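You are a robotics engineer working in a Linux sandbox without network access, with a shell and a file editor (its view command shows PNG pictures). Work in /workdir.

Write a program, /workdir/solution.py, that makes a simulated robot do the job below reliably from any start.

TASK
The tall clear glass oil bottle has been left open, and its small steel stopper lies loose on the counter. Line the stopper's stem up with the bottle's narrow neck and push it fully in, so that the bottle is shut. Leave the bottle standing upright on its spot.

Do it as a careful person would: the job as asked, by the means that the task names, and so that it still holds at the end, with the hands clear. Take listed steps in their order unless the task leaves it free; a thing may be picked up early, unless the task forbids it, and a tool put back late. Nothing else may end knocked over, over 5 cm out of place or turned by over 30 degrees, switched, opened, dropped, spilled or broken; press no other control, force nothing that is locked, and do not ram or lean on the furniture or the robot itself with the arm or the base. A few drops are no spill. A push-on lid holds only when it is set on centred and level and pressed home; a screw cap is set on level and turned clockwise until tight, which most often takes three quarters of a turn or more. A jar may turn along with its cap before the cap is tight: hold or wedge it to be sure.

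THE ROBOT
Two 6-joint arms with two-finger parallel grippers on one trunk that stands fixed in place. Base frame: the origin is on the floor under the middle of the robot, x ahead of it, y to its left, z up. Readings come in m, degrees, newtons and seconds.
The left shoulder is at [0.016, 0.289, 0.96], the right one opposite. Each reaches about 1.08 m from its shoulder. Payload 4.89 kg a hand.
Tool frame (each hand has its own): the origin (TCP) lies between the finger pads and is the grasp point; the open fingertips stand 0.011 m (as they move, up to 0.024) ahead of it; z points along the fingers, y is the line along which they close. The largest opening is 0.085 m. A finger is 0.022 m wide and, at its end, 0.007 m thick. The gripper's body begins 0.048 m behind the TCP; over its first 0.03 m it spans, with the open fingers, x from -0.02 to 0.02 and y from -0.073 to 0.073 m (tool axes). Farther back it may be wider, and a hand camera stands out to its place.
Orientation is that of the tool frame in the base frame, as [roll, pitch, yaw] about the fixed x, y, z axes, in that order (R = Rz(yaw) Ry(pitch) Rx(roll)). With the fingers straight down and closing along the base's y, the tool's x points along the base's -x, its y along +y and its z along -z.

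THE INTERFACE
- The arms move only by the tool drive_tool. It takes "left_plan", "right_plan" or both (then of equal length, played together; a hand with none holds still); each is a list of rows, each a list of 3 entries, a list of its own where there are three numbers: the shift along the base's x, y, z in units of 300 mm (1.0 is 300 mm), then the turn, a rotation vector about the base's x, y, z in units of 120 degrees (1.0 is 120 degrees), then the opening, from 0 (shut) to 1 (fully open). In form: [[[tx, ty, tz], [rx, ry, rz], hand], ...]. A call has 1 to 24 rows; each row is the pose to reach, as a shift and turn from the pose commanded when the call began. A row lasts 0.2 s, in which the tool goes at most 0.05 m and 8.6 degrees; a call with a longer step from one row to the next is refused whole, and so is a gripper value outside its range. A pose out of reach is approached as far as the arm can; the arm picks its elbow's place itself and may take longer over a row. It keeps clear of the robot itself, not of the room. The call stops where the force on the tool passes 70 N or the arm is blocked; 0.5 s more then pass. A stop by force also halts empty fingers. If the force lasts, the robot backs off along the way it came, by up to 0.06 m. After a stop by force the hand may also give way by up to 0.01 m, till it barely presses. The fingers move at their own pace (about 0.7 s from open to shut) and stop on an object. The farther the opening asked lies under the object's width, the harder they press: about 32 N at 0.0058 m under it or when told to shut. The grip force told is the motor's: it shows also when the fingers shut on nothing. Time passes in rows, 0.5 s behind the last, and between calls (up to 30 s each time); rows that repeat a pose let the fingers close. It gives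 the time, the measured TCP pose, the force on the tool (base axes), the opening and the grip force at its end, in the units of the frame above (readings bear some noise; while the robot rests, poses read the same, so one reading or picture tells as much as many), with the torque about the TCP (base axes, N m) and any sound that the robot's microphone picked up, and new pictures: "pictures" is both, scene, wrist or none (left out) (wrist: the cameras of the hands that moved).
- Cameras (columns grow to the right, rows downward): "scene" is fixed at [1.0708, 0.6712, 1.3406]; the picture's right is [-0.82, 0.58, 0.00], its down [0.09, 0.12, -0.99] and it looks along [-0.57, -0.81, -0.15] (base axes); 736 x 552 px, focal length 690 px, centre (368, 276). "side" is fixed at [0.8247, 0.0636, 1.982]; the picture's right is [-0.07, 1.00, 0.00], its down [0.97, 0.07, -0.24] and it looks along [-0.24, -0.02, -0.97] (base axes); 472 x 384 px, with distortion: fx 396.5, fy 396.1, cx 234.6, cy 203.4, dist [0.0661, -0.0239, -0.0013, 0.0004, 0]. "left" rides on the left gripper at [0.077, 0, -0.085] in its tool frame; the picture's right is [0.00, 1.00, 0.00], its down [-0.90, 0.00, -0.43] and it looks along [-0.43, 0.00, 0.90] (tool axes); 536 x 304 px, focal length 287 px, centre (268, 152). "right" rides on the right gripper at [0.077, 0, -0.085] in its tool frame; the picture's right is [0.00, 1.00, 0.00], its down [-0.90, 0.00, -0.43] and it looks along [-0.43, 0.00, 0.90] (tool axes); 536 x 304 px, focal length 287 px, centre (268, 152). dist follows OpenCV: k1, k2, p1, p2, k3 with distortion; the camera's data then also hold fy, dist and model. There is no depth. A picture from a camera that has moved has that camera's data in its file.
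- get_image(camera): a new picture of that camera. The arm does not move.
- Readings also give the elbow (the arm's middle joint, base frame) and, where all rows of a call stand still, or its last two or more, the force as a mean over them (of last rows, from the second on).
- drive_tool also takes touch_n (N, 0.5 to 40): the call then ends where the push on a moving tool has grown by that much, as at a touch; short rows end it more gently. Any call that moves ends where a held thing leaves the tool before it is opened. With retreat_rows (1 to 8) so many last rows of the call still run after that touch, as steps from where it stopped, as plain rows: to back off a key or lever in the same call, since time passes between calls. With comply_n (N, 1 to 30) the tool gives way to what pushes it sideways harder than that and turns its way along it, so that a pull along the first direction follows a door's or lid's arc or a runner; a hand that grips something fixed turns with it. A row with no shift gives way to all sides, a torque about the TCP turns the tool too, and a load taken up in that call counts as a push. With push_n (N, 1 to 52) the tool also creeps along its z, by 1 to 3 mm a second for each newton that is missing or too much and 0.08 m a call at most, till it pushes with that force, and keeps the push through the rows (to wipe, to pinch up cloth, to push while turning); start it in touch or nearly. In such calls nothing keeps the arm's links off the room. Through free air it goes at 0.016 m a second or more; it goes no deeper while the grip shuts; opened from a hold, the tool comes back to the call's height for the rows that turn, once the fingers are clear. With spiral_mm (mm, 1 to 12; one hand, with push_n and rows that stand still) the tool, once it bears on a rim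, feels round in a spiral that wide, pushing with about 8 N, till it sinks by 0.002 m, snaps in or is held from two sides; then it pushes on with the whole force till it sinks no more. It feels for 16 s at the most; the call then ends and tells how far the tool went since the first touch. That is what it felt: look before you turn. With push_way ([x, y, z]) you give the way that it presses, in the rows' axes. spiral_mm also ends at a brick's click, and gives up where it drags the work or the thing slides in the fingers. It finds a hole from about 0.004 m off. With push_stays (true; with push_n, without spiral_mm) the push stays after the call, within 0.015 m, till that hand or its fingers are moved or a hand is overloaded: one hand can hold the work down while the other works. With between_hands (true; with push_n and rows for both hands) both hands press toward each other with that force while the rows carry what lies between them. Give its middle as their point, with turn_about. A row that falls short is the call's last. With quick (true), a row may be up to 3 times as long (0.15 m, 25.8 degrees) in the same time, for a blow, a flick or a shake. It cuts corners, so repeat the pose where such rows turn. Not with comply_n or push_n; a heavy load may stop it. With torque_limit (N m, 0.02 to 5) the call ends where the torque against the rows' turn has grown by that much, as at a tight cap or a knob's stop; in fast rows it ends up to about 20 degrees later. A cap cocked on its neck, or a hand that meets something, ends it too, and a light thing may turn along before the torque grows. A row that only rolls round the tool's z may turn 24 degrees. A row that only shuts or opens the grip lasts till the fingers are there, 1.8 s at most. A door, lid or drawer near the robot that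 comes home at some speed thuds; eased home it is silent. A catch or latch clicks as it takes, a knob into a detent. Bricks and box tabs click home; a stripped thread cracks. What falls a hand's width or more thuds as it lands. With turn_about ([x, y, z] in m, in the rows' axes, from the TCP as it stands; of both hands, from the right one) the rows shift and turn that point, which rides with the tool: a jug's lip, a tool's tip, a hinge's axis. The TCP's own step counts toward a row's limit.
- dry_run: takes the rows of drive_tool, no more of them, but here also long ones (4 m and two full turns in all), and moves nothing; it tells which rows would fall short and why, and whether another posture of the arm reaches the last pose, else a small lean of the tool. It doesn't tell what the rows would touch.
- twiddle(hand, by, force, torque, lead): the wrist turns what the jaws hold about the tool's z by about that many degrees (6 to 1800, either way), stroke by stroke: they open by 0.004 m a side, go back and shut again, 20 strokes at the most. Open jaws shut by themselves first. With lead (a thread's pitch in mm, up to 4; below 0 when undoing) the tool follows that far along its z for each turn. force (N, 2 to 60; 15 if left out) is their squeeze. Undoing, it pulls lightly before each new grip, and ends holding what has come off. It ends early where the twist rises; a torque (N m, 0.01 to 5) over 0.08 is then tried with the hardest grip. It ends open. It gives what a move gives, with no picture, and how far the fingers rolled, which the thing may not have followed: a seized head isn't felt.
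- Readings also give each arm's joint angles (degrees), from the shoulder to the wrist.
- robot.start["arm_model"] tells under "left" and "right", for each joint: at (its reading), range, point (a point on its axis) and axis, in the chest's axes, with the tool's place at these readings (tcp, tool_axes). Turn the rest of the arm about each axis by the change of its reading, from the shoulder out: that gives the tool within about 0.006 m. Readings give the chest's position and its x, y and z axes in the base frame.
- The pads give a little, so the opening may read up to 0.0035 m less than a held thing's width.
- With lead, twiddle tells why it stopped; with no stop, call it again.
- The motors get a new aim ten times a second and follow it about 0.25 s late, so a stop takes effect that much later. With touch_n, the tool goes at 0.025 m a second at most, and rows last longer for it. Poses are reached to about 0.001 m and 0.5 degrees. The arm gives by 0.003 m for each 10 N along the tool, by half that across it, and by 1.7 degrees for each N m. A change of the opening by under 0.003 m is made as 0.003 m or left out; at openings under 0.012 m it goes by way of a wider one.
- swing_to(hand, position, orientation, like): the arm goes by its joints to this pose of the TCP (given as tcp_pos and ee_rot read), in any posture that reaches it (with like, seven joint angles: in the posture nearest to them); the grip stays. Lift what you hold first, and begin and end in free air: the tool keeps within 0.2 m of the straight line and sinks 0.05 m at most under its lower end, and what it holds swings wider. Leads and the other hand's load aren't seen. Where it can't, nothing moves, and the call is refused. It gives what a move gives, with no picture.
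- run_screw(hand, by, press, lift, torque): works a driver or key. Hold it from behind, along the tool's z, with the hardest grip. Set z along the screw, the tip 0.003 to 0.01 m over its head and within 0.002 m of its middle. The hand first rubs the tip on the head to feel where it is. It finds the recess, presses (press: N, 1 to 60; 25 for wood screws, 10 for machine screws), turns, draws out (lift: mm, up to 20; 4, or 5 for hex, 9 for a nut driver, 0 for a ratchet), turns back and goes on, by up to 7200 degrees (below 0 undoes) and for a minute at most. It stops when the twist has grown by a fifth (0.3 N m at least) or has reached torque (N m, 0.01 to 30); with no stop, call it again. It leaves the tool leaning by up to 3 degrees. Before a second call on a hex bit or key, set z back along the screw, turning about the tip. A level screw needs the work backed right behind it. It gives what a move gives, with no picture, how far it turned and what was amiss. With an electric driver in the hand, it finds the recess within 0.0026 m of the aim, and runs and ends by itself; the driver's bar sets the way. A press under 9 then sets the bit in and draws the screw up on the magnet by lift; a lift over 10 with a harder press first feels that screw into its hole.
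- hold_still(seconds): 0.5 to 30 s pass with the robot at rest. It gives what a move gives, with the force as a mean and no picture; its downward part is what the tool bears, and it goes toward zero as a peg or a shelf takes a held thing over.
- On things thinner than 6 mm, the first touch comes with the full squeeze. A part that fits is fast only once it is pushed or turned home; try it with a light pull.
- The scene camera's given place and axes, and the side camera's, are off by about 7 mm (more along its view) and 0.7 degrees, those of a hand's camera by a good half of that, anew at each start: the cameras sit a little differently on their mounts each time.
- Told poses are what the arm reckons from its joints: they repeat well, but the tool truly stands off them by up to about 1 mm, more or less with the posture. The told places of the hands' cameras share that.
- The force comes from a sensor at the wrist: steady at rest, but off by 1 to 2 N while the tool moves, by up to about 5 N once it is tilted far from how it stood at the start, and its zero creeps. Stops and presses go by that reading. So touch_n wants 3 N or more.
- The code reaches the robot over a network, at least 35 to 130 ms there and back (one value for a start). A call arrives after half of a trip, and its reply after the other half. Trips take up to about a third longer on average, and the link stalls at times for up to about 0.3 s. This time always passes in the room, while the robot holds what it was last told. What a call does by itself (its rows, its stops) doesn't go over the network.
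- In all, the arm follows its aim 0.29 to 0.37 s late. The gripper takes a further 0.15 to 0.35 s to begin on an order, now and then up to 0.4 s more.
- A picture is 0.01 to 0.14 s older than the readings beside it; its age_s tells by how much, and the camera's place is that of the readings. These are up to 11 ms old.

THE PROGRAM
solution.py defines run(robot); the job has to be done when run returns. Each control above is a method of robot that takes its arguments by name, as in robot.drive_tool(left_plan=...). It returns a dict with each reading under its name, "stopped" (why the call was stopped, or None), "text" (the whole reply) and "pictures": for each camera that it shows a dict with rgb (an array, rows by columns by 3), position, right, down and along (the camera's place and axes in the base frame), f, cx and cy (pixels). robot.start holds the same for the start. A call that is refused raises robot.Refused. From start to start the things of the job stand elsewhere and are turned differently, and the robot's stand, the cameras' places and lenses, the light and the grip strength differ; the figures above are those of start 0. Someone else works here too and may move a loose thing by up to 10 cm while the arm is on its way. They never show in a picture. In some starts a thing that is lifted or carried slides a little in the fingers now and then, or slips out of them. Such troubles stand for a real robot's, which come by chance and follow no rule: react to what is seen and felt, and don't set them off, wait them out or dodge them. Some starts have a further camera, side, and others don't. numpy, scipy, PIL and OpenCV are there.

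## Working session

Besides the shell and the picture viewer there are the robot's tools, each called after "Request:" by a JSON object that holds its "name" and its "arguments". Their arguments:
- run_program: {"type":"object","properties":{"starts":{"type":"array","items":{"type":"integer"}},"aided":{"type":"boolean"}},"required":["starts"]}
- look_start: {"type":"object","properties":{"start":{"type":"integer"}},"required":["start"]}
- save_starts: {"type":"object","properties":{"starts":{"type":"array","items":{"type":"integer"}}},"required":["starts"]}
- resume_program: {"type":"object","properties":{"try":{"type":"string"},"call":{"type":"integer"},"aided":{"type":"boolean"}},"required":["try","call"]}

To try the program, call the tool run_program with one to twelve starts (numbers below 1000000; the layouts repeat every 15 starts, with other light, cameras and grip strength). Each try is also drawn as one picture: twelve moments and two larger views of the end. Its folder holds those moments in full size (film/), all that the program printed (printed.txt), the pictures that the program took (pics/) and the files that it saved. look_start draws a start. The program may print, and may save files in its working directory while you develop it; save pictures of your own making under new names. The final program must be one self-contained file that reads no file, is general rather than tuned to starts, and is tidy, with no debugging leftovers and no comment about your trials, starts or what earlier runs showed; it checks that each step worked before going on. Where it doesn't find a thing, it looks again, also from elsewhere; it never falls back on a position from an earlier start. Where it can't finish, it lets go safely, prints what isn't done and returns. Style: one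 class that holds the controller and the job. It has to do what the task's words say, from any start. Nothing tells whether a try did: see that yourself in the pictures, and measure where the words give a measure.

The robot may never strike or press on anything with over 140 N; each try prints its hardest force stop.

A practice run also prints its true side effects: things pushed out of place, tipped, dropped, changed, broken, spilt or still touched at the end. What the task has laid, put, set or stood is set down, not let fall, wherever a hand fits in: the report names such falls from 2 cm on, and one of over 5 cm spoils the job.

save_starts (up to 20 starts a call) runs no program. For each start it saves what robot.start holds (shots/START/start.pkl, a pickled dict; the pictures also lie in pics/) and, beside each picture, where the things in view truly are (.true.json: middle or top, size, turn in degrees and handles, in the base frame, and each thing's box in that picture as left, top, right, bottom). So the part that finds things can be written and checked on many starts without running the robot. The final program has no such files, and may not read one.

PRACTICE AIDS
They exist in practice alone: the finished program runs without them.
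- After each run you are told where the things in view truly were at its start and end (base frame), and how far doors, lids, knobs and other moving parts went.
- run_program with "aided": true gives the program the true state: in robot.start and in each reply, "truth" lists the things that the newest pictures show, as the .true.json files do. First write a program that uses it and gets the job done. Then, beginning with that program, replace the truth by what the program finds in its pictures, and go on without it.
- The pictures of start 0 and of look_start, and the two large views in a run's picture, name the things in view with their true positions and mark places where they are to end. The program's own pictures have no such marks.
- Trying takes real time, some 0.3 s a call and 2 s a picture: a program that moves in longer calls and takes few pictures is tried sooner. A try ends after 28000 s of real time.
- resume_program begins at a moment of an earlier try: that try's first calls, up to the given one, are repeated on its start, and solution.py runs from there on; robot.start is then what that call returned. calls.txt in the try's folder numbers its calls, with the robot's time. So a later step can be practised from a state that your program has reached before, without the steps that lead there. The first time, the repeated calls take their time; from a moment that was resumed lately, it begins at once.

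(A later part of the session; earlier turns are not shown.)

```bash
cd /workdir; sed -n 1,520p dev/main.py
```

```text
"""Shut the oil bottle: pick up its steel stopper, line it up with the neck and press it home.

One hand carries the stopper; the other hand's camera watches stopper and neck from the side.
Things are found by fitting their outlines to the pictures. Lengths are in m, angles in degrees.
"""
from types import SimpleNamespace

import cv2
import numpy as np
from scipy.spatial.distance import cdist
from scipy.spatial.transform import Rotation

OTHER = {"left": "right", "right": "left"}
INWARD = {"left": -1, "right": 1}
UP = np.array([0.0, 0.0, 1.0])

# The counter: its height, and the part of it that is searched.
COUNTER = 0.914
COUNTER_X = (0.62, 1.30)
COUNTER_Y = (-0.60, 0.60)

# The bottle: radius over height, and the steel ring under its lip.
BOTTLE_HEIGHT = 0.268
NECK_RADIUS = 0.0117
BOTTLE_PROFILE = ([0.0, 0.14, 0.202, BOTTLE_HEIGHT], [0.030, 0.030, NECK_RADIUS, NECK_RADIUS])
RING_RADIUS, RING_DROP = 0.0145, 0.021

# The stopper: a hollow cap with a bent spout. Its frame lies in the middle of the cap, with z
# toward the spout and x the way the spout bends.
CAP_RADIUS, TOP_RADIUS, MOUTH_RADIUS, CAP_HEIGHT = 0.0149, 0.0141, 0.0125, 0.0205
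SPOUT_RADIUS = 0.00285
SPOUT = np.array([[0, 0, CAP_HEIGHT / 2], [0, 0, 0.0318], [0.0084, 0, 0.0518]])
OUTLINE_PARTS = np.repeat(np.eye(4), [36, 10, 10, 26], axis=1)  # near rim, far rim, sides, spout
RESTING_DOUBT = ([10, 20, 65, 88], [0, 0.3, 0.1, 0])  # over its tilt: it can't rest half tipped
SEATED_DEPTH = 0.0165
HOVER, LOWERING = 0.025, 0.06

# The hand.
FULL_OPENING = 0.085
READY = 0.65
FINGER_REACH, FINGER_HALF_WIDTH = 0.024, 0.011
FINGER_BALLS = 5
SHOULDER, ARM_REACH = np.array([0.016, 0.289]), 1.08

# The least match at which a thing counts as seen.
SEEN = SimpleNamespace(pads=0.8, bottle=0.62, neck=1.4, loose=0.36, again=0.28, held=0.35, seated=0.52)

ATTEMPTS = 14


def unit(vectors):
    return vectors / np.maximum(np.linalg.norm(vectors, axis=-1, keepdims=True), 1e-9)


def dot(a, b):
    return np.sum(a * b, axis=-1, keepdims=True)


def angle(a, b):
    return np.degrees(np.arccos(np.clip(dot(unit(a), unit(b))[..., 0], -1, 1)))


def combinations(*ranges):
    return [grid.ravel() for grid in np.meshgrid(*ranges, indexing="ij")]


def frames(heading, tilt, roll):
    """Frames whose z leans from the vertical by tilt toward heading, rolled about that z."""
    angles = np.stack(np.broadcast_arrays(heading, tilt, roll), axis=-1)
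    return Rotation.from_euler("ZYZ", angles, degrees=True).as_matrix()


def hand_frames(leans):
    """Tool frames that point downward in all ways, with the pads' line leaning by one of leans."""
    angles = combinations(np.arange(0, 360, 5), leans, np.arange(115, 246, 5))
    rots = Rotation.from_euler("ZXY", np.column_stack(angles), degrees=True).as_matrix()
    return rots[rots[:, 0, 2] > -0.3]


def climb(score, start, spread, rounds=8, count=160):
    """Maximise a score that rates many guesses at once (cross-entropy method)."""
    rng = np.random.default_rng(0)
    best = mean = np.array(start, float)
    cov = np.diag(np.square(spread))
    for _ in range(rounds):
        guesses = rng.multivariate_normal(mean, cov, count, method="eigh", check_valid="ignore")
        guesses[0] = best
        scores = score(guesses)
        elite = guesses[np.argsort(-scores)[:count // 8]]
        cov = 0.3 * cov + 0.7 * (elite - mean).T @ (elite - mean) / len(elite)
        best, mean = elite[0], elite.mean(axis=0)
    return best, scores.max()


class BottleCloser:
    """The controller and the job. A step that doesn't work out raises RuntimeError."""

    def __init__(self, robot):
        self.robot = robot
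        self.state = robot.start
        self.opening = dict.fromkeys(OTHER, 1.0)
        self.lens = {}
        for hand in OTHER:
            picture, (tcp, rot) = robot.start["pictures"][hand], self.pose(hand)
            axes = np.array([picture["right"], picture["down"], picture["along"]]).T
            self.lens[hand] = SimpleNamespace(
                place=(picture["position"] - tcp) @ rot, axes=rot.T @ axes, error=np.zeros(3))
        self.lip = None
        self.stations = {}
        self.first_views = [None, None]
        self.free_spot = None
        self.tried = []
        self.grip = None
        self.seater = None
        self.pressed_home = False

    # ---------------------------------------------------------------- arm model

    def pose(self, hand, state=None):
        state = state or self.state
        rot = Rotation.from_euler("xyz", state[f"{hand}_ee_rot"], degrees=True)
        return np.array(state[f"{hand}_tcp_pos"]), rot.as_matrix()

    def joints(self, hand):
        return np.array(self.state[f"{hand}_joint angles"])

    def limits(self, hand):
        """The joints' ranges, less a margin, with the elbow and the wrist never stretched."""
        low, high = np.array(self.robot.start["arm_model"][hand]["range"]).T
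        low, high = np.minimum(low + 4, high), np.maximum(high - 4, low)
        low[3], low[5], high[5] = 14, 14, 166
        return low, high

    def chain(self, hand, joints):
        """The tool's place and axes, and the joints' points and axes, for many postures."""
        start = self.robot.start
        model = start["arm_model"][hand]
        rot = np.tile(np.transpose(start["chest axes"]), (len(joints), 1, 1))
        origin = np.array(start["chest position"])
        points, axes = [], []
        for point, axis, turn in zip(model["point"], model["axis"], (joints - model["at"]).T):
            points.append(origin + rot @ point)
            axes.append(rot @ axis)
            rot = rot @ Rotation.from_rotvec(np.outer(turn, axis), degrees=True).as_matrix()
            origin = points[-1] - rot @ point
        return (origin + rot @ model["tcp"], rot @ np.transpose(model["tool_axes"]),
                np.stack(points, axis=1), np.stack(axes, axis=1))

    def solve(self, hand, tcps, rots):
        """Postures for many tool poses, and which of them are truly reached."""
        low, high = self.limits(hand)
        joints = np.tile([20.0, 25, 0, 80, 130, 90, 0], (len(tcps), 1))
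        for _ in range(16):
            tcp, rot, points, axes = self.chain(hand, joints)
            error = np.hstack([tcps - tcp, 0.3 * (rots[:, :, 2] - rot[:, :, 2])])
            rates = np.concatenate([np.cross(axes, tcp[:, None] - points),
                                    0.3 * np.cross(axes, rot[:, None, :, 2])], axis=2)
            normal = rates @ rates.transpose(0, 2, 1) + 1e-4 * np.eye(7)
            step = np.degrees(np.linalg.solve(normal, rates @ error[..., None])[..., 0])
            step /= np.maximum(1, np.abs(step).max(axis=1, keepdims=True) / 25)
            joints = np.clip(joints + step, low, high)
        roll = Rotation.from_matrix(rots @ rot.transpose(0, 2, 1)).as_rotvec(degrees=True)
        joints[:, 6] += dot(roll, axes[:, 6])[:, 0]
        return joints, (np.linalg.norm(error, axis=1) < 1e-3) & (np.abs(joints[:, 6]) < high[6])

    def balls(self, hand, joints, opening):
        """Balls that cover the fingers (they come first), the rest of the hand and the arm."""
        half = opening * FULL_OPENING / 2
        tool = [(0, 0, 0.010, 0.018)]
        for y, z, radius in ((half + 0.002, 0.010, 0.013), (half + 0.004, -0.012, 0.014),
                             (half / 2 + 0.028, -0.038, 0.018), (half / 4 + 0.045, -0.068, 0.020),
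                             (0.022, -0.072, 0.024)):
            tool += [(0, y, z, radius), (0, -y, z, radius)]
        tool += [(0, 0, z, 0.042) for z in (-0.11, -0.15, -0.19)]
        tool += [(0.08, 0, -0.10, 0.032), (0.05, 0, -0.11, 0.02), (0, 0, -0.242, 0.058)]
        tool = np.array(tool)
        tcp, rot, points, _ = self.chain(hand, joints)
        centres = [tcp[:, None] + tool[:, :3] @ rot.transpose(0, 2, 1)]
        for a, b, count in ((3, 4, 6), (4, 5, 2), (5, 6, 1)):
            share = np.arange(count)[:, None] / count
            centres.append(points[:, None, a] * (1 - share) + points[:, None, b] * share)
        return np.concatenate(centres, axis=1), np.r_[tool[:, 3], np.full(9, 0.058)]

    def gaps(self, hand, joints, opening):
        """Free room round each ball: to the counter, to the bottle and to the other arm."""
        centres, radii = self.balls(hand, joints, opening)
        level = COUNTER + (BOTTLE_HEIGHT if self.lip is None else 0)
        counter = np.maximum(centres[..., 2] - level, COUNTER_X[0] - centres[..., 0])
        bottle = np.ones_like(counter)
        if self.lip is not None:
            offset = centres - self.lip
            glass = np.interp(offset[..., 2] + BOTTLE_HEIGHT - radii / 2, *BOTTLE_PROFILE)
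            aside = np.maximum(np.linalg.norm(offset[..., :2], axis=-1) - glass, 0)
            bottle = np.hypot(aside, np.maximum(offset[..., 2], 0))
        other = OTHER[hand]
        theirs, their_radii = self.balls(other, self.joints(other)[None], self.opening[other])
        arm = (cdist(centres.reshape(-1, 3), theirs[0]) - their_radii).min(axis=1) - 0.01
        return np.stack([counter, bottle, arm.reshape(counter.shape)], axis=-1) - radii[:, None]

    # ---------------------------------------------------------------- motion

    def drive(self, hand, rows, **options):
        """Play rows of shift and turn; tell whether they ran to their end."""
        plan = [[(shift / 0.3).tolist(), (turn / 120).tolist(), self.opening[hand]]
                for shift, turn in rows]
        self.state = self.robot.drive_tool(**{f"{hand}_plan": plan}, **options)
        return not self.state["stopped"]

    def shift(self, hand, offset, turn=np.zeros(3), step=0.02, **options):
        count = int(max(np.linalg.norm(offset) / step, np.linalg.norm(turn) / 4)) + 1
        shares = np.linspace(0, 1, min(count, 24) + 1)[1:]
        return self.drive(hand, [(offset * s, turn * s) for s in shares], **options)

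    def move(self, hand, tcp, rot, **options):
        """Go straight to a pose near by."""
        now, now_rot = self.pose(hand)
        turn = Rotation.from_matrix(rot @ now_rot.T).as_rotvec(degrees=True)
        return self.shift(hand, tcp - now, turn, **options)

    def set_fingers(self, hand, opening):
        self.opening[hand] = opening
        self.shift(hand, np.zeros(3))

    def route(self, hand, goal):
        """A short curve through joint space from the present posture to goal that stays clear."""
        start, opening = self.joints(hand), self.opening[hand]
        low, high = self.limits(hand)

        def curves(bends, count):
            t = np.linspace(0, 1, count)[:, None]
            first = np.clip((2 * start + goal) / 3 + bends[:, :7], low, high)[:, None]
            second = np.clip((start + 2 * goal) / 3 + bends[:, 7:], low, high)[:, None]
            return (1 - t) ** 3 * start + 3 * t * (1 - t) * ((1 - t) * first + t * second) + t ** 3 * goal

        def room(paths):
            gaps = self.gaps(hand, paths.reshape(-1, 7), opening)
            return gaps.min(axis=1).reshape(len(paths), -1, 3)

        wanted = np.minimum([0.04, 0.025, 0.025], room(np.array([[start, goal]]))[0].min(axis=0))

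        def merit(bends):
            paths = curves(bends, 24)
            tcps = self.chain(hand, paths.reshape(-1, 7))[0].reshape(len(paths), -1, 3)
            length = np.linalg.norm(np.diff(tcps, axis=1), axis=2).sum(axis=1)
            lack = np.maximum(wanted - room(paths), 0).sum(axis=2)
            return -length - 3e-4 * np.linalg.norm(bends, axis=1) - 30 * lack.max(axis=1) - lack.sum(axis=1)

        for spread in (0, 10, 25, 45):
            bends = np.zeros(14)
            if spread:
                bends = climb(merit, bends, np.full(14, spread), rounds=10, count=128)[0]
            path = curves(bends[None], 300)
            if np.all(room(path)[0].min(axis=0) > wanted - np.maximum(0.25 * wanted, 0.003)):
                return path[0]
        raise RuntimeError(f"there is no clear way for the {hand} arm")

    def travel(self, hand, goal, step=0.035):
        """Take the arm through free air to the posture goal; near the counter it ends gently."""
        tcps, rots, _, _ = self.chain(hand, self.route(hand, goal))
        turns = Rotation.from_matrix(rots[1:] @ rots[:-1].transpose(0, 2, 1)).magnitude()
        rows = np.cumsum(np.maximum(np.linalg.norm(np.diff(tcps, axis=0), axis=1) / step,
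                                    np.degrees(turns) / 6))
        marks = 1 + np.searchsorted(rows, np.linspace(0, rows[-1], int(rows[-1]) + 2)[1:])
        brisk = len(marks) - (3 if tcps[-1, 2] < COUNTER + 0.15 else 0)
        parts = [(marks[first:min(first + 24, brisk)], {}) for first in range(0, brisk, 24)]
        if brisk < len(marks):
            parts.append((marks[-3:], {"touch_n": 10}))
        for part, options in parts:
            now, now_rot = self.pose(hand)
            turns = Rotation.from_matrix(rots[part] @ now_rot.T).as_rotvec(degrees=True)
            if not self.drive(hand, zip(tcps[part] - now, turns), **options):
                raise RuntimeError(self.state["stopped"])
        if np.linalg.norm(self.pose(hand)[0] - tcps[-1]) > 0.01:
            raise RuntimeError(f"the {hand} arm fell short of its goal")

    def aim_camera(self, hand, target, heading, dip, distance, unlike=None):
        """Point a hand's camera at target from as near the wanted direction as the arm allows.

        With unlike, the direction has to differ from that of an earlier view.
        """
        headings, dips, distances, rolls = combinations(
            heading + np.arange(-50, 51, 10), dip + np.arange(-20, 21, 10),
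            distance * np.array([1, 1.2, 1.5]), np.arange(0, 360, 45))
        cameras = frames(headings, 90 + dips, rolls)
        sights = cameras[:, :, 2]
        rots = cameras @ self.lens[hand].axes.T
        eyes = target - distances[:, None] * sights
        joints, usable = self.solve(hand, eyes - rots @ self.lens[hand].place, rots)
        usable &= self.gaps(hand, joints, self.opening[hand]).min(axis=(1, 2)) > 0.02
        if unlike is not None:
            usable &= angle(sights, target - unlike.eye) > 28
        if self.lip is not None:
            line = eyes[:, None] + np.linspace(0, 1, 30)[:, None] * (target - eyes)[:, None] - self.lip
            aside = np.linalg.norm(line[..., :2], axis=2)
            usable &= ~np.any((aside < np.minimum(aside[:, -1:] - 0.003, 0.045)) & (line[..., 2] < 0), axis=1)
        cost = (np.abs(headings - heading) + 1.5 * np.abs(dips - dip) + 80 * (distances / distance - 1)
                + 15 * np.abs(np.cos(np.radians(rolls))) + 0.05 * np.abs(joints - self.joints(hand)).max(axis=1))
        if not usable.any():
            raise RuntimeError(f"the {hand} camera can't get a view")
        self.travel(hand, joints[usable][cost[usable].argmin()])

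    def look_twice(self, hand, target, headings, dips, distance):
        """Two pictures of target from different directions, by the same hand."""
        views = [None]
        for heading, dip in zip(headings, dips):
            self.aim_camera(hand, target, INWARD[hand] * heading, dip, distance, unlike=views[-1])
            views.append(self.picture(hand))
        return views[1:]

    # ---------------------------------------------------------------- pictures

    def picture(self, camera):
        shot = self.robot.get_image(camera=camera)["pictures"][camera]
        return self.view(shot, shot["position"] + self.pose(camera)[1] @ self.lens[camera].error)

    @staticmethod
    def view(shot, eye):
        tone = np.log(shot["rgb"].astype(np.float32) + 20)
        green = cv2.GaussianBlur(tone[..., 1] - (tone[..., 0] + tone[..., 2]) / 2, (0, 0), 0.8)
        return SimpleNamespace(
            rgb=shot["rgb"], tone=tone, green=green, slopes={}, eye=eye, dist=shot.get("dist"),
            axes=np.array([shot["right"], shot["down"], shot["along"]]),
            focal=np.array([shot["f"], shot.get("fy", shot["f"])]),
            centre=np.array([shot["cx"], shot["cy"]]) - 0.5)

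    @staticmethod
    def project(view, points):
        local = (points - view.eye) @ view.axes.T
        flat = local[..., :2] / np.maximum(local[..., 2:], 1e-3)
        if view.dist is not None:
            square = np.minimum(dot(flat, flat), 1.5)
            flat = flat * (1 + view.dist[0] * square + view.dist[1] * square ** 2)
        return (view.centre + view.focal * flat).astype(np.float32)

    @staticmethod
    def sample(image, pixels):
        return cv2.remap(image, pixels, None, cv2.INTER_LINEAR)

    @staticmethod
    def slopes(view, blur):
        if blur not in view.slopes:
            smooth = cv2.GaussianBlur(view.tone, (0, 0), blur)
            view.slopes[blur] = [cv2.Sobel(smooth, cv2.CV_32F, *order, scale=blur / 8)
                                 for order in ((1, 0), (0, 1))]
        return view.slopes[blur]

    def edges(self, view, points, tangents, blur):
        """How strongly the picture shows an edge at each point, running along its tangent."""
        pixels = self.project(view, points)
        way = unit(self.project(view, points + 1e-3 * tangents) - pixels)
        dx, dy = (self.sample(slope, pixels) for slope in self.slopes(view, blur))
        across = np.linalg.norm(dx * way[..., 1:] - dy * way[..., :1], axis=-1)
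        along = np.linalg.norm(dx * way[..., :1] + dy * way[..., 1:], axis=-1)
        return np.log1p(np.maximum(across - along, 0) / 0.05)

    @staticmethod
    def tube(eye, starts, ends, radius, count):
        """Points and tangents on the two outlines of many cylinders."""
        axis = unit(ends - starts)[:, None]
        middles = starts[:, None] + np.linspace(0.12, 0.88, count)[:, None] * (ends - starts)[:, None]
        toward = eye - middles - dot(eye - middles, axis) * axis
        lean = np.minimum(radius / np.linalg.norm(toward, axis=-1, keepdims=True), 0.9)
        side = np.cross(axis, unit(toward)) * np.sqrt(1 - lean ** 2)
        points = np.concatenate([middles + radius * (lean * unit(toward) + sign * side)
                                 for sign in (1, -1)], axis=1)
        return points, np.broadcast_to(axis, points.shape)

    @staticmethod
    def hoop(eye, centres, axes, radius, span, count):
        """Points and tangents on many circles, up to span degrees from their nearest points."""
        near = unit(eye - centres - dot(eye - centres, axes) * axes)[:, None]
        side = np.cross(axes[:, None], near)
        turn = np.radians(np.linspace(-span, span, count))[:, None]
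        return (centres[:, None] + radius * (np.cos(turn) * near + np.sin(turn) * side),
                np.cos(turn) * side - np.sin(turn) * near)

    def calibrate(self, hand, views):
        """Find how far a camera sits off its told place, from the open finger pads it shows.

        views holds pairs of a picture and the tool's pose at it.
        """
        x, inner, outer, front, rear = 0.0106, 0.0429, 0.04965, 0.0083, -0.02615
        lines = [((x, inner, rear), (x, inner, front), 14), ((x, outer, rear), (x, outer, front), 8),
                 ((x, inner, front), (x, outer, front), 5), ((x, inner, rear), (x, outer, rear), 6),
                 ((-0.0112, inner, -0.018), (-0.0112, inner, 0.007), 6),
                 ((-0.0072, inner, 0.0111), (0.0076, inner, 0.0111), 5)]
        points = np.concatenate([np.linspace(a, b, count + 2)[1:-1] for a, b, count in lines])
        tangents = np.concatenate([[unit(np.subtract(b, a))] * count for a, b, count in lines])
        points, tangents = (np.vstack([v, v * [1, -1, 1]]) for v in (points, tangents))

        def match(errors, blur):
            return np.mean([self.edges(view, tcp + (points - errors[:, None]) @ rot.T, tangents @ rot.T, blur)
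                            for view, (tcp, rot) in views], axis=(0, 2))

        error, _ = climb(lambda errors: match(errors, 2.0), np.zeros(3), [0.0035] * 3, count=400)
        error, score = climb(lambda errors: match(errors, 0.8), error, [0.0006] * 3)
        if score > SEEN.pads:
            self.lens[hand].error = error

    # ---------------------------------------------------------------- the bottle in pictures

    def tint_step(self, view, points, outward, most):
        """How much greener it is, on average, just inside the points than just outside them."""
        inside, outside = (self.sample(view.green, self.project(view, points + way))
                           for way in (-outward, outward))
        return np.clip(inside - outside, -most, most).mean(axis=1)

    def glass_match(self, views, lips, band, lowest=0.01):
        """How well (up to 1) the tint of the glass fills the bottle's outline, for many places."""
        heights = np.linspace(lowest, BOTTLE_HEIGHT - 0.003, 24)
        radii = np.interp(heights, *BOTTLE_PROFILE)[:, None]
        axis = lips[:, None] + (heights[:, None] - BOTTLE_HEIGHT) * UP
        steps = []
        for view in views:
            side = unit(np.cross(UP, lips - view.eye))[:, None]
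            steps += [self.tint_step(view, axis + radii * way, band * way, 0.08) for way in (side, -side)]
        return np.mean(steps, axis=0) / 0.08

    def find_bottle(self, views):
        """The middle of the bottle's lip and how well it matches, from views of the whole counter."""
        lips = np.column_stack(combinations(np.arange(*COUNTER_X, 0.006), np.arange(*COUNTER_Y, 0.006),
                                            [COUNTER + BOTTLE_HEIGHT]))
        scores = self.glass_match(views, lips, 0.007)
        lip, _ = climb(lambda guesses: self.glass_match(views, guesses, 0.003),
                       lips[scores.argmax()], [0.004, 0.004, 0])
        return lip, scores.max()

    def fit_neck(self, views, guess):
        """The middle of the bottle's lip and how well it matches, from close side views."""
        def match(lips, band, blur):
            up, score = np.broadcast_to(UP, lips.shape), 0
            for view in views:
                lip = self.hoop(view.eye, lips, up, NECK_RADIUS, 75, 8)
                walls = self.tube(view.eye, lips - 0.05 * UP, lips, NECK_RADIUS, 10)
                ring = [self.hoop(view.eye, lips - (RING_DROP + edge) * UP, up, RING_RADIUS, 75, 8)
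                        for edge in (-0.001, 0.001)]
                outward = unit((walls[0] - lips[:, None]) * [1, 1, 0])
                score += self.edges(view, *map(np.hstack, zip(lip, walls, *ring)), blur).mean(axis=1)
                score += 4 * self.tint_step(view, lip[0], 3 * band * UP, 0.08)
                score += 6 * self.tint_step(view, walls[0], 0.7 * band * outward, 0.3)
            height = (lips[:, 2] - COUNTER - BOTTLE_HEIGHT) / 0.002
            return score / len(views) + self.glass_match(views, lips, band, 0.21) - 0.03 * height ** 2

        lip, _ = climb(lambda lips: match(lips, 0.003, 2.0), guess, [0.006, 0.006, 0.002], count=400)
        return climb(lambda lips: match(lips, 0.001, 0.8), lip, [0.001] * 3)

    # ---------------------------------------------------------------- the stopper in pictures

    @staticmethod
    def cap_drop(rots):
        """How far the cap's lowest point lies under its middle."""
        rise = np.minimum(np.abs(rots[..., 2, 2]), 1)
        return rise * CAP_HEIGHT / 2 + np.sqrt(1 - rise ** 2) * CAP_RADIUS

    def overhang(self, rots):
        """How far the lowest point of cap or spout lies under the cap's middle."""
        return np.maximum(self.cap_drop(rots), SPOUT_RADIUS - rots[..., 2, :] @ SPOUT[-1])

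    def outline(self, eye, centres, rots):
        """Points and tangents on the stopper's edges as seen from eye, for many poses."""
        axes = rots[:, :, 2]
        face = np.sign(dot(eye - centres, axes)) * axes * CAP_HEIGHT / 2
        inner = np.where(dot(face, axes) < 0, MOUTH_RADIUS, TOP_RADIUS)
        root, knee, tip = (centres + rots @ point for point in SPOUT)
        parts = [self.hoop(eye, centres + face, axes, CAP_RADIUS, 172, 24),
                 self.hoop(eye, centres + face, axes, inner[:, None], 165, 12),
                 self.hoop(eye, centres - face, axes, CAP_RADIUS, 75, 10),
                 self.tube(eye, centres - face, centres + face, CAP_RADIUS, 5),
                 self.tube(eye, root, knee, SPOUT_RADIUS, 5),
                 self.tube(eye, knee, tip, SPOUT_RADIUS, 5),
                 self.hoop(eye, tip, unit(tip - knee), SPOUT_RADIUS, 150, 6)]
        return [np.hstack(part) for part in zip(*parts)]

    def in_sight(self, eye, centre, rot, grip):
        """Which outline points are hidden neither by the cap nor by the fingers at pose grip."""
        points = self.outline(eye, centre[None], rot[None])[0][0]
        rays = points[:, None] + np.arange(0.002, 0.06, 0.001)[:, None] * unit(eye - points)[:, None]
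        local = (rays - centre) @ rot
        hidden = ((np.linalg.norm(local[..., :2], axis=2) < MOUTH_RADIUS - 0.001)
                  & (np.abs(local[..., 2]) < CAP_HEIGHT / 2 - 0.002))
        if grip is not None:
            x, y, z = np.moveaxis((rays - grip[0]) @ grip[1], 2, 0)
            hidden |= ((np.abs(x) < FINGER_HALF_WIDTH + 0.001) & (z < FINGER_REACH + 0.001)
                       & (np.abs(np.abs(y) - CAP_RADIUS - 0.007) < 0.007))
        return ~hidden.any(axis=1)

    def outline_match(self, views, outlines, masks, blur):
        """How well (up to 1) the pictures show every part of the stopper's outline, for many poses."""
        sums, counts = 0.8, 2
        for view, outline, mask in zip(views, outlines, masks):
            sums = sums + np.tanh(self.edges(view, *outline, blur) / 1.4) @ (OUTLINE_PARTS * mask).T
            counts = counts + (OUTLINE_PARTS * mask).sum(axis=1)
        return np.exp(np.log(sums / counts) @ [0.35, 0.15, 0.15, 0.35])

    def fit_stopper(self, views, centre, rot, reach, lean, spin, grip=None):
        """Refine the stopper's pose; reach, lean and spin tell how far off the guess may be.

        Between the pads of a tool at pose grip it can neither shift nor lean sideways.
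        """
        sideways = rot[:, 1] if grip is None else grip[1][:, 1]
        basis = np.array([np.cross(sideways, rot[:, 2]), sideways, rot[:, 2]])
        spread = np.array([reach, reach, reach, lean, lean, spin], float)
        if grip is not None:
            spread[[1, 3]] = 0.001, 0.5

        def poses(changes):
            turns = Rotation.from_rotvec(changes[:, 3:5] @ basis[:2], degrees=True).as_matrix()
            return centre + changes[:, :3] @ basis, turns @ rot @ frames(0, 0, changes[:, 5])

        def match(changes, blur, masks):
            centres, rots = poses(changes)
            outlines = [self.outline(view.eye, centres, rots) for view in views]
            sunk = np.maximum(COUNTER - 0.003 - centres[:, 2] + self.overhang(rots), 0)
            doubt = 0.001 * np.sum((changes / spread) ** 2, axis=1) + 20 * sunk
            return self.outline_match(views, outlines, masks, blur) - doubt

        change, fine = np.zeros(6), np.minimum(spread, [0.001, 0.001, 0.001, 2, 2, 15])
        for blur, width, count in ((2.0, spread, 320), (0.8, fine, 160)):
            masks = [self.in_sight(view.eye, *(p[0] for p in poses(change[None])), grip) for view in views]
            change, score = climb(lambda changes: match(changes, blur, masks), change, width, 10, count)
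```

```bash
cd /workdir; sed -n 520,1016p dev/main.py
```

```text
            change, score = climb(lambda changes: match(changes, blur, masks), change, width, 10, count)
        centres, rots = poses(change[None])
        return SimpleNamespace(centre=centres[0], rot=rots[0], score=score)

    def oddness(self, view, before):
        """Where a picture shows small things beside the bottle; with an earlier picture, only new ones."""
        tone = cv2.GaussianBlur(view.tone, (0, 0), 0.8)
        odd = np.linalg.norm(tone - np.log(cv2.medianBlur(view.rgb, 31) + 20.0), axis=2)
        if before is not None:
            corners = np.column_stack(combinations([0.8, 1.0], [-0.1, 0.1], [COUNTER]))
            warp = cv2.getPerspectiveTransform(self.project(before, corners), self.project(view, corners))
            old = cv2.warpPerspective(cv2.GaussianBlur(before.tone, (0, 0), 0.8), warp, odd.shape[::-1])
            old += np.median(tone - old, axis=(0, 1))
            kernel = np.ones((3, 3))
            change = np.maximum(tone - cv2.dilate(old, kernel), cv2.erode(old, kernel) - tone)
            change = np.linalg.norm(np.maximum(change, 0), axis=2)
            cv2.circle(change, self.project(view, self.free_spot).astype(int).tolist(), 20, 1, -1)
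            odd = np.minimum(odd, 2 * change)
        for height in np.linspace(0.02, BOTTLE_HEIGHT, 30):
            middle = self.lip + (height - BOTTLE_HEIGHT) * UP
            size = np.interp(height, *BOTTLE_PROFILE) * view.focal[0] / ((middle - view.eye) @ view.axes[2])
            cv2.circle(odd, self.project(view, middle).astype(int).tolist(), int(abs(size)) + 2, 0, -1)
        return cv2.GaussianBlur(np.minimum(odd, 0.6).astype(np.float32), (0, 0), 1)

    def likeliest_spot(self, views, checked):
        """The place within reach that looks most like a small thing; far and checked places count less."""
        grid = np.stack(np.meshgrid(COUNTER + np.array([0.015, 0.032]), np.arange(*COUNTER_X, 0.004),
                                    np.arange(*COUNTER_Y, 0.004), indexing="ij"), axis=-1)[..., [1, 2, 0]]
        middle = self.lip if self.free_spot is None else (self.lip + self.free_spot) / 2
        votes = -1.5 * np.maximum(np.linalg.norm((grid - middle)[..., :2], axis=-1) - 0.25, 0)
        for view, before in zip(views, self.first_views):
            odd, floor = self.oddness(view, before), 0.02 if before is None else 0.08
            for layer, points in zip(votes, grid):
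                plan = self.sample(odd, self.project(view, points))
                here, around = (cv2.GaussianBlur(plan, (0, 0), width) for width in (2.5, 10))
                layer += np.log((here + floor) / (around + floor)) / len(views)
        for spot in checked:
            votes -= 0.4 * (np.linalg.norm((grid - spot)[..., :2], axis=-1) < 0.04)
        votes[np.linalg.norm(np.abs(grid[..., :2]) - SHOULDER, axis=-1) > ARM_REACH] = -np.inf
        return grid.reshape(-1, 3)[votes.argmax()]

    def match_places(self, views, places, rot, blur):
        """How well the pictures show the stopper, turned as rot, at many places close together."""
        middle = places.mean(axis=0)
        outlines = [self.outline(view.eye, middle[None], rot[None]) for view in views]
        outlines = [(points - middle + places[:, None], tangents) for points, tangents in outlines]
        masks = [self.in_sight(view.eye, middle, rot, None) for view in views]
        return self.outline_match(views, outlines, masks, blur)

    def glitter(self, view, centre):
        """How much busier the picture is all over a cap at centre than round it, as a logarithm."""
        busy = cv2.GaussianBlur(np.linalg.norm(np.dstack(self.slopes(view, 0.8)), axis=2), (0, 0), 1.5)
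        ways = frames(np.arange(0, 360, 10), 90, 0)[:, :, 2] @ view.axes
        inside, outside = (self.sample(busy, self.project(view, centre + np.multiply.outer(radii, ways)))
                           for radii in CAP_RADIUS * np.array([[0.35, 0.6, 0.8], [1.35, 1.5, 1.7]]))
        return np.log((np.percentile(inside, 25) + 1e-3) / (np.median(outside) + 1e-3))

    def true_stopper(self, views, fits, least):
        """The best of some fits, if it shows the glitter of knurled steel and isn't mere clutter."""
        around = 0.012 * frames(*combinations(np.arange(0, 360, 60), [45, 90, 135], [0]))[:, :, 2]
        scores = [fit.score - 0.5 * self.match_places(views, fit.centre + around, fit.rot, 0.8).mean()
                  + 0.15 * np.mean([self.glitter(view, fit.centre) for view in views]) for fit in fits]
        self.dbg = max(scores)
        return fits[np.argmax(scores)] if max(scores) > least else None

    def search_stopper(self, views, spot):
        """The stopper's pose, if it stands or lies near spot, on the counter or on a flat thing."""
        steps = np.arange(-0.03, 0.031, 0.003)
        supports = np.column_stack(combinations(spot[0] + steps, spot[1] + steps,
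                                                COUNTER + np.arange(0, 0.025, 0.006)))
        rots = np.vstack([frames(np.arange(0, 360, 90), 0, 0),
                          frames(*combinations(np.arange(0, 360, 15), [92, 112], [90])),
                          frames(*combinations(np.arange(0, 360, 30), [135], [90]))])
        guesses = []
        for rot in rots:
            places = supports + self.overhang(rot) * UP
            scores = self.match_places(views, places, rot, 2.0)
            guesses.append((scores.max(), places[scores.argmax()], rot))
        guesses.sort(key=lambda guess: -guess[0])
        fits = [self.fit_stopper(views, place, rot, 0.002, 8 if rot[2, 2] < 0.5 else 1, 90)
                for _, place, rot in guesses[:8]]
        for fit in fits:
            fit.score -= np.interp(angle(fit.rot[:, 2], UP), *RESTING_DOUBT)
        return self.true_stopper(views, fits, SEEN.loose)

    # ---------------------------------------------------------------- finding things

    def to_station(self, hand):
        """Take an empty hand up to its place over the front of the counter."""
        self.opening[hand] = 1.0
        if hand in self.stations:
            self.travel(hand, self.stations[hand])
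            return
        start = self.robot.start["pictures"][hand]
        views = [(self.view(start, np.array(start["position"])), self.pose(hand, self.robot.start))]
        self.aim_camera(hand, np.array([0.92, 0, COUNTER + 0.06]), INWARD[hand] * 38, 40, 0.58)
        self.stations[hand] = self.joints(hand)
        self.calibrate(hand, views + [(self.picture(hand), self.pose(hand))])

    def survey(self, side):
        """Look over the counter with both hands: from their stations, or at one side from elsewhere."""
        for hand in OTHER:
            self.to_station(hand)
        if side is not None:
            for hand in OTHER:
                self.aim_camera(hand, np.array([0.92, side, COUNTER + 0.04]), INWARD[hand] * 20, 50, 0.5)
        return [self.picture(hand) for hand in OTHER]

    def inspect(self, spot, headings):
        """Take two close views of spot; give the stopper's pose if they show it there.

        Spots far to the side are looked at from the middle, where the hand has room.
        """
        headings = np.multiply(headings, -1 if abs(spot[1]) > 0.2 else 1)
        for hand in ("left", "right") if spot[1] > -0.2 else ("right", "left"):
            self.to_station(OTHER[hand])
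            try:
                views = self.look_twice(hand, spot, headings, (50, 60), 0.19)
            except RuntimeError as trouble:
                print(f"No close view: {trouble}.")
                continue
            return self.search_stopper(views, spot)
        return None

    def follow_bottle(self, viewer):
        """Check from the viewer's station that the bottle stands where it stood; else find it anew."""
        self.to_station(viewer)
        if self.glass_match([self.picture(viewer)], self.lip[None], 0.007)[0] < 0.45:
            middle = self.lip - BOTTLE_HEIGHT / 2 * UP
            lip, score = self.find_bottle(self.look_twice(viewer, middle, (5, 55), (40, 40), 0.5))
            if score > SEEN.bottle:
                self.lip = lip
            self.to_station(viewer)

    def find_things(self):
        """Find the bottle and the loose stopper; where one isn't seen, look again from elsewhere."""
        checked, bottle_seen = [], False
        for turn, side in enumerate((None, None, 0.0, -0.25, 0.25, None)):
            views = self.survey(side)
            lip, score = self.find_bottle(views)
            if score > SEEN.bottle:
                self.lip, bottle_seen = lip, True
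            if not bottle_seen:
                continue
            checked.append(self.likeliest_spot(views, checked))
            stopper = self.inspect(checked[-1], (-10, 35) if turn % 2 else (15, 60))
            if stopper:
                if self.free_spot is None:
                    self.free_spot, self.first_views = stopper.centre, views
                return stopper
        raise LookupError(f"the {'stopper' if bottle_seen else 'bottle'} isn't seen within reach")

    # ---------------------------------------------------------------- planning

    def lowest_point(self, stopper):
        return stopper.centre[2] - self.cap_drop(stopper.rot)

    @staticmethod
    def finger_drop(rots):
        """How far the fingers' lowest corner gets under the TCP while they shut."""
        across, closing, along = np.abs(rots[:, 2]).T
        return FINGER_REACH * along + FINGER_HALF_WIDTH * across + 0.028 * closing

    def grasp_places(self, stopper, rots):
        """Tool places that put the cap between the pads, its mouth free and the fingertips just off its support."""
        height = max(self.lowest_point(stopper), COUNTER) + 0.0008 + self.finger_drop(rots)
        closing, along = rots[:, :, 1], rots[:, :, 2]
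        rising = UP - closing[:, 2:] * closing
        tcps = stopper.centre + 0.004 * stopper.rot[:, 2] - 0.007 * along
        return tcps + rising / rising[:, 2:] * (height - tcps[:, 2])[:, None]

    @staticmethod
    def in_front(tcps, rots):
        """The tool places from which the hand reaches in to grasps."""
        return tcps - 0.052 * rots[:, :, 2] + 0.012 * UP

    @staticmethod
    def held(stopper, tcp, rot):
        """The stopper's pose in the tool frame once the pads have centred and squared it."""
        centre, axes = (stopper.centre - tcp) @ rot, rot.T @ stopper.rot
        square = Rotation.align_vectors([axes[:, 2] * [1, 0, 1]], [axes[:, 2]])[0].as_matrix()
        return SimpleNamespace(centre=centre * [1, 0, 1], rot=square @ axes)

    def plan_seating(self, hand, held):
        """A posture that holds the stopper upright over the neck with room to press it home."""
        upright = Rotation.align_vectors([UP], [held.rot[:, 2]])[0].as_matrix()
        rots = frames(np.arange(0, 360, 5), 0, 0) @ upright
        seated = self.lip + (CAP_HEIGHT / 2 - SEATED_DEPTH) * UP - rots @ held.centre
        stages = [seated + (HOVER + SEATED_DEPTH) * UP, seated, seated - 0.07 * rots[:, :, 2]]
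        joints, usable = self.solve(hand, np.vstack(stages), np.vstack([rots] * 3))
        room = self.gaps(hand, joints, READY)[:, FINGER_BALLS:, :2].min(axis=(1, 2))
        joints = joints.reshape(3, -1, 7)
        usable = (usable & (room > 0.004)).reshape(3, -1).all(axis=0) & (np.ptp(joints[..., 6], axis=0) < 40)
        if not usable.any():
            return None
        headings = np.degrees(np.arctan2(rots[:, 1, 2], rots[:, 0, 2]))
        cost = (np.abs(headings - INWARD[hand] * 45) + np.maximum(np.abs(joints[0, :, 6]) - 160, 0)
                + 2 * np.maximum(30 - joints[0, :, 3], 0))
        return joints[0, usable][cost[usable].argmin()]

    def plan_grasp(self, stopper):
        """The best grasp of either hand: one that can seat the stopper, else a steep one to turn it."""
        axis = stopper.rot[:, 2]
        rots = hand_frames([-16, -8, 0, 8, 16])
        skews = np.abs(90 - angle(rots[:, :, 1], axis))
        keep = skews < (50 if abs(axis[2]) < 0.7 else 10)
        rots, skews = rots[keep], skews[keep]
        tcps = self.grasp_places(stopper, rots)
        base = np.maximum(skews - 4, 0) + np.abs(90 - angle(rots[:, :, 1], UP))
        for rot in self.tried:
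            base += 25 * (angle(rots[:, :, 2], rot[:, 2]) < 12)
        options = []
        for hand in OTHER:
            joints, usable = self.solve(hand, np.vstack([tcps, self.in_front(tcps, rots)]), np.vstack([rots] * 2))
            gaps = self.gaps(hand, joints, READY)
            gaps[:, :FINGER_BALLS, 0] = 1
            support, bottle = (gaps[..., i].min(axis=1).reshape(2, -1).min(axis=0) for i in (0, 1))
            support -= max(self.lowest_point(stopper) - COUNTER, 0)
            joints = joints.reshape(2, -1, 7)
            usable = (usable.reshape(2, -1).all(axis=0) & (support > 0.007) & (bottle > 0.012)
                      & (np.ptp(joints[..., 6], axis=0) < 40))
            easiest = frames(INWARD[hand] * 40, 125, 0)[:, 2]
            cost = (base + 0.3 * angle(rots[:, :, 2], easiest) + 1500 * np.maximum(0.027 - bottle, 0)
                    + 1000 * np.maximum(0.022 - support, 0) + (15 if hand == "right" else 0))
            for i in np.flatnonzero(usable):
                options.append(SimpleNamespace(hand=hand, tcp=tcps[i], rot=rots[i], before=joints[1, i],
                                               cost=cost[i], skew=skews[i]))
        best, seatings = None, {}
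        for option in sorted(options, key=lambda option: option.cost):
            if best and option.cost > best.cost:
                break
            axis_in_hand = axis @ option.rot
            kind = (option.hand, round(np.degrees(np.arctan2(axis_in_hand[0], axis_in_hand[2])) / 3))
            if option.skew < 22 and kind not in seatings:
                seatings[kind] = self.plan_seating(option.hand, self.held(stopper, option.tcp, option.rot))
            option.seatable = option.skew < 22 and seatings[kind] is not None
            if option.seatable:
                option.cost += 0.06 * np.abs(seatings[kind] - option.before).max()
            else:
                option.cost += 40 + 0.7 * angle(option.rot[:, 2], -UP)
            best = option if best is None or option.cost < best.cost else best
        if best is None:
            raise RuntimeError("neither hand can reach the stopper")
        return best

    def plan_set_down(self):
        """A posture from which the held stopper is lowered onto the counter near where it first stood.

        It is best stood up, else laid with its spout toward the robot, so that it can be taken well.
        Failing both, it goes back to where it was taken from.
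        """
        hand, held = self.grip.hand, self.grip.held
        rots = hand_frames([0])
        axes = rots @ held.rot[:, 2]
        heights = np.maximum(self.overhang(rots @ held.rot), self.finger_drop(rots) + (rots @ held.centre)[:, 2])
        falls = heights - self.cap_drop(rots @ held.rot)
        lying = 20 + 0.6 * np.abs(angle(axes, UP) - 112) + angle(axes * [1, 1, 0], np.array([-1, 0, 0]))
        awkward = np.minimum(4 * angle(axes, UP), lying) + 3000 * falls
        kinds, xs, ys = combinations(np.flatnonzero(falls < 0.015), [0, -0.055], [-0.06, 0, 0.06])
        rots = rots[kinds]
        tcps = np.c_[self.free_spot[0] + xs, self.free_spot[1] + ys, COUNTER + heights[kinds]] - rots @ held.centre
        cost = np.r_[awkward[kinds] + 150 * np.hypot(xs, ys), 1000]
        tcps, rots = np.vstack([tcps, self.grip.tcp]), np.vstack([rots, [self.grip.rot]])
        joints, usable = self.solve(hand, np.vstack([tcps + LOWERING * UP, tcps]), np.vstack([rots] * 2))
        gaps = self.gaps(hand, joints, READY)
        usable &= (gaps[:, FINGER_BALLS:, 0].min(axis=1) > 0.005) & (gaps[..., 1].min(axis=1) > 0.01)
        usable, joints = usable.reshape(2, -1).all(axis=0), joints[:len(rots)]
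        if not usable.any():
            raise RuntimeError("there is no place within reach to put the stopper")
        cost += 0.1 * np.abs(joints - self.joints(hand)).max(axis=1)
        return joints[usable][cost[usable].argmin()]

    # ---------------------------------------------------------------- the steps

    def width(self):
        return self.state[f"{self.grip.hand}_width"]

    def check_hold(self):
        if abs(self.width() - 2 * CAP_RADIUS) > 0.003:
            raise RuntimeError("the fingers don't hold the stopper by its cap")

    def locate_again(self, hand, stopper):
        """The stopper's pose as the hand sees it just before it reaches in."""
        view = self.picture(hand)
        again = self.fit_stopper([view], stopper.centre, stopper.rot, 0.003, 2, 10)
        if again.score < SEEN.again:
            raise RuntimeError("the stopper is no longer where it lay")
        lowest = self.lowest_point(stopper)
        rise = (COUNTER if lowest < COUNTER + 0.007 else lowest) - self.lowest_point(again)
        sight = again.centre - view.eye
        again.centre = again.centre + sight * rise / sight[2]
        return again

    def close_on(self, hand, stopper, rot):
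        """Reach in from just in front of the stopper and shut the fingers on its cap."""
        tcp = self.grasp_places(stopper, rot[None])[0]
        self.grip = SimpleNamespace(hand=hand, tcp=tcp, rot=rot, held=None, lifted=False)
        if not self.move(hand, tcp, rot, step=0.005, touch_n=5):
            if np.linalg.norm(self.pose(hand)[0] - tcp) > 0.009:
                raise RuntimeError("the hand met something on its way to the stopper")
            self.shift(hand, 0.002 * UP)
        self.set_fingers(hand, 0.0)
        if self.width() < 0.003:
            raise RuntimeError("the fingers shut on nothing")
        self.grip.held = self.held(stopper, *self.pose(hand))

    def pick(self, stopper, grasp):
        """Take the loose stopper and lift it off its support."""
        self.to_station(OTHER[grasp.hand])
        self.opening[grasp.hand] = READY if grasp.skew < 22 else 1.0
        self.travel(grasp.hand, grasp.before)
        stopper = self.locate_again(grasp.hand, stopper)
        self.tried.append(grasp.rot)
        self.close_on(grasp.hand, stopper, grasp.rot)
        self.tried.clear()
        self.grip.lifted = True
        self.shift(grasp.hand, 0.03 * UP, step=0.015)
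        self.check_hold()

    def carry(self):
        """Take the held stopper to just over the neck."""
        hand = self.grip.hand
        self.follow_bottle(OTHER[hand])
        posture = self.plan_seating(hand, self.grip.held)
        if posture is None:
            raise RuntimeError("the stopper can't be stood on the neck from this grasp")
        self.travel(hand, posture, step=0.025)
        self.check_hold()

    def look_at_neck(self, viewer, headings):
        return self.look_twice(viewer, self.lip + 0.012 * UP, headings, (-12, -12), 0.18)

    def measure(self, headings):
        """Find the neck, and the stopper's pose in the fingers, where it may have slid."""
        held = self.grip.held
        views = self.look_at_neck(OTHER[self.grip.hand], headings)
        self.check_hold()
        lip, score = self.fit_neck(views, self.lip)
        if score < SEEN.neck:
            raise RuntimeError("the bottle's neck isn't seen under the stopper")
        self.lip = lip
        tcp, rot = self.pose(self.grip.hand)
        fits = [self.fit_stopper(views, tcp + rot @ (held.centre * [1, 0, 1] + slide), rot @ held.rot, 0.003, 6, 30, (tcp, rot))
                for slide in ([0, 0, 0], [0, 0, 0.007], [0.006, 0, 0.002], [-0.006, 0, 0.002])]
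        fit = max(fits, key=lambda fit: fit.score)
        if fit.score < SEEN.held:
            raise RuntimeError("the stopper isn't seen well in the fingers")
        mouth = fit.centre - fit.rot[:, 2] * CAP_HEIGHT / 2
        held.rot = self.held(fit, tcp, rot).rot
        held.centre = (mouth - tcp) @ rot + held.rot[:, 2] * CAP_HEIGHT / 2

    def mouth_offset(self):
        """From the bottle's lip to the open end of the held stopper."""
        held, (tcp, rot) = self.grip.held, self.pose(self.grip.hand)
        return tcp + rot @ (held.centre - held.rot[:, 2] * CAP_HEIGHT / 2) - self.lip

    def line_up(self, headings):
        """Bring the stopper upright over the neck, and measure till it is seen to be so."""
        hand, held = self.grip.hand, self.grip.held
        for tolerance in (3, 4, 5, 6):
            self.measure(headings)
            rot = self.pose(hand)[1]
            axis = rot @ held.rot[:, 2]
            if angle(axis, UP) < tolerance and np.linalg.norm(self.mouth_offset() - HOVER * UP) < 0.015:
                return
            rot = Rotation.align_vectors([UP], [axis])[0].as_matrix() @ rot
            self.move(hand, self.lip + (HOVER + CAP_HEIGHT / 2) * UP - rot @ held.centre, rot, touch_n=6)
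            headings = headings[::-1]
        raise RuntimeError("the stopper doesn't come upright over the neck")

    def feel_for_neck(self, doubt, touches):
        """Lower the stopper lightly where the neck most likely is, till it slides over the lip.

        Each touch on the rim makes that place less likely. Tells whether the neck was found.
        """
        hand, steps = self.grip.hand, np.linspace(-0.0045, 0.0045, 46)
        places = np.column_stack(combinations(steps, steps, [0]))
        belief = np.exp(-0.5 * np.sum((places / doubt) ** 2, axis=1))
        catches = np.exp(-(cdist(places, places) / 0.0008) ** 4)
        self.shift(hand, 0.006 * UP - self.mouth_offset(), step=0.005, touch_n=4)
        for _ in range(touches):
            if self.mouth_offset()[2] > 0.008:
                break
            self.shift(hand, places[(catches @ belief).argmax()] + 0.003 * UP - self.mouth_offset())
            self.shift(hand, -0.010 * UP, step=0.002, touch_n=4)
            self.check_hold()
            offset = self.mouth_offset()
            if offset[2] < -0.004:
                return True
            if offset[2] > 0.003:
                break
            belief *= 1 - 0.9 * np.exp(-(np.linalg.norm((places - offset)[:, :2], axis=1) / 0.0008) ** 4)
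        return False

    def seat(self):
        """Slide the held stopper over the neck."""
        hand = self.grip.hand
        self.seater = hand
        for headings, doubt, touches in (((65, 5), 0.0011, 8), ((0, 50), 0.0016, 14), ((60, 15), 0.0022, 22)):
            self.line_up(headings)
            if self.feel_for_neck(doubt, touches):
                self.grip.lifted = False
                return
            self.shift(hand, (HOVER - min(self.mouth_offset()[2], 0)) * UP)
        raise RuntimeError("the stopper doesn't find the neck")

    def press(self):
        """Push the stopper straight down, harder if need be, till it snaps home."""
        hand = self.grip.hand
        free = self.state[f"{hand}_ft_force"][2]
        for force in (22, 35):
            load = self.state[f"{hand}_ft_force"][2] - free
            way = np.clip(self.mouth_offset()[2] + SEATED_DEPTH + 0.014, 0.006, 0.03)
            self.shift(hand, -way * UP, step=0.002, touch_n=float(np.clip(force - load, 5, 40)))
            if "snap" in str(self.state.get("heard")):
                self.pressed_home = True
                break
        self.shift(hand, 0.00015 * max(self.state[f"{hand}_ft_force"][2] - free - 3, 0) * UP)

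    def press_again(self, stopper):
        """Reach in again from where the hand drew back, and press the stopper once more."""
        self.close_on(self.seater, stopper, self.pose(self.seater)[1])
        self.check_hold()
        self.press()
        self.pressed_home = True

    def set_down(self):
        """Put what the hand carries on the counter."""
        hand = self.grip.hand
        self.follow_bottle(OTHER[hand])
        self.travel(hand, self.plan_set_down(), step=0.025)
        self.shift(hand, -(LOWERING + 0.006) * UP, step=0.004, touch_n=3)

    def let_go(self):
        """Open the working hand and draw it back; a carried stopper is set down first."""
        if self.grip is None:
            return
        hand = self.grip.hand
        if self.grip.lifted and self.width() > 0.003:
            try:
                self.set_down()
            except RuntimeError:
                if self.width() > 0.003:
                    raise
        self.grip = None
        self.set_fingers(hand, max(READY, min(self.state[f"{hand}_width"] / FULL_OPENING + 0.25, 1.0)))
        self.shift(hand, -0.07 * self.pose(hand)[1][:, 2], touch_n=10)

    def stopper_on_neck(self):
        """The stopper's pose, if side views show it on the bottle."""
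        views = self.look_at_neck(OTHER[self.seater], (5, 45))
        fits = [self.fit_stopper(views, self.lip + (CAP_HEIGHT / 2 - depth) * UP, frames(0, 0, spin), 0.002, 3, 60)
                for depth, spin in zip(*combinations([SEATED_DEPTH, 0.008], [0, 120, 240]))]
        return self.true_stopper(views, fits, SEEN.seated)

    def advance(self):
        """Do what is left to do, as things stand; tell whether the bottle is seen to be shut."""
        self.let_go()
        stopper = self.stopper_on_neck() if self.seater else None
        if stopper is None:
            self.seater, self.pressed_home = None, False
            stopper = self.find_things()
            grasp = self.plan_grasp(stopper)
            self.pick(stopper, grasp)
            if grasp.seatable:
                self.carry()
                self.seat()
                self.press()
        elif self.pressed_home and self.lip[2] - self.lowest_point(stopper) > SEATED_DEPTH - 0.004:
            return True
        else:
            self.press_again(stopper)
        return False

    def run(self):
        shut = False
        for _ in range(ATTEMPTS):
            try:
                shut = self.advance()
            except (RuntimeError, self.robot.Refused) as trouble:
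                print(f"Trying again: {trouble}.")
            except LookupError as trouble:
                print(f"Giving up: {trouble}.")
                break
            if shut:
                break
        try:
            self.let_go()
            for hand in ("right", "left"):
                self.to_station(hand)
        except (RuntimeError, self.robot.Refused) as trouble:
            print(f"The hands aren't back at their stations: {trouble}.")
        print("The bottle is shut." if shut else "Not done: the stopper isn't seen to be home in the bottle.")


def run(robot):
    BottleCloser(robot).run()
```

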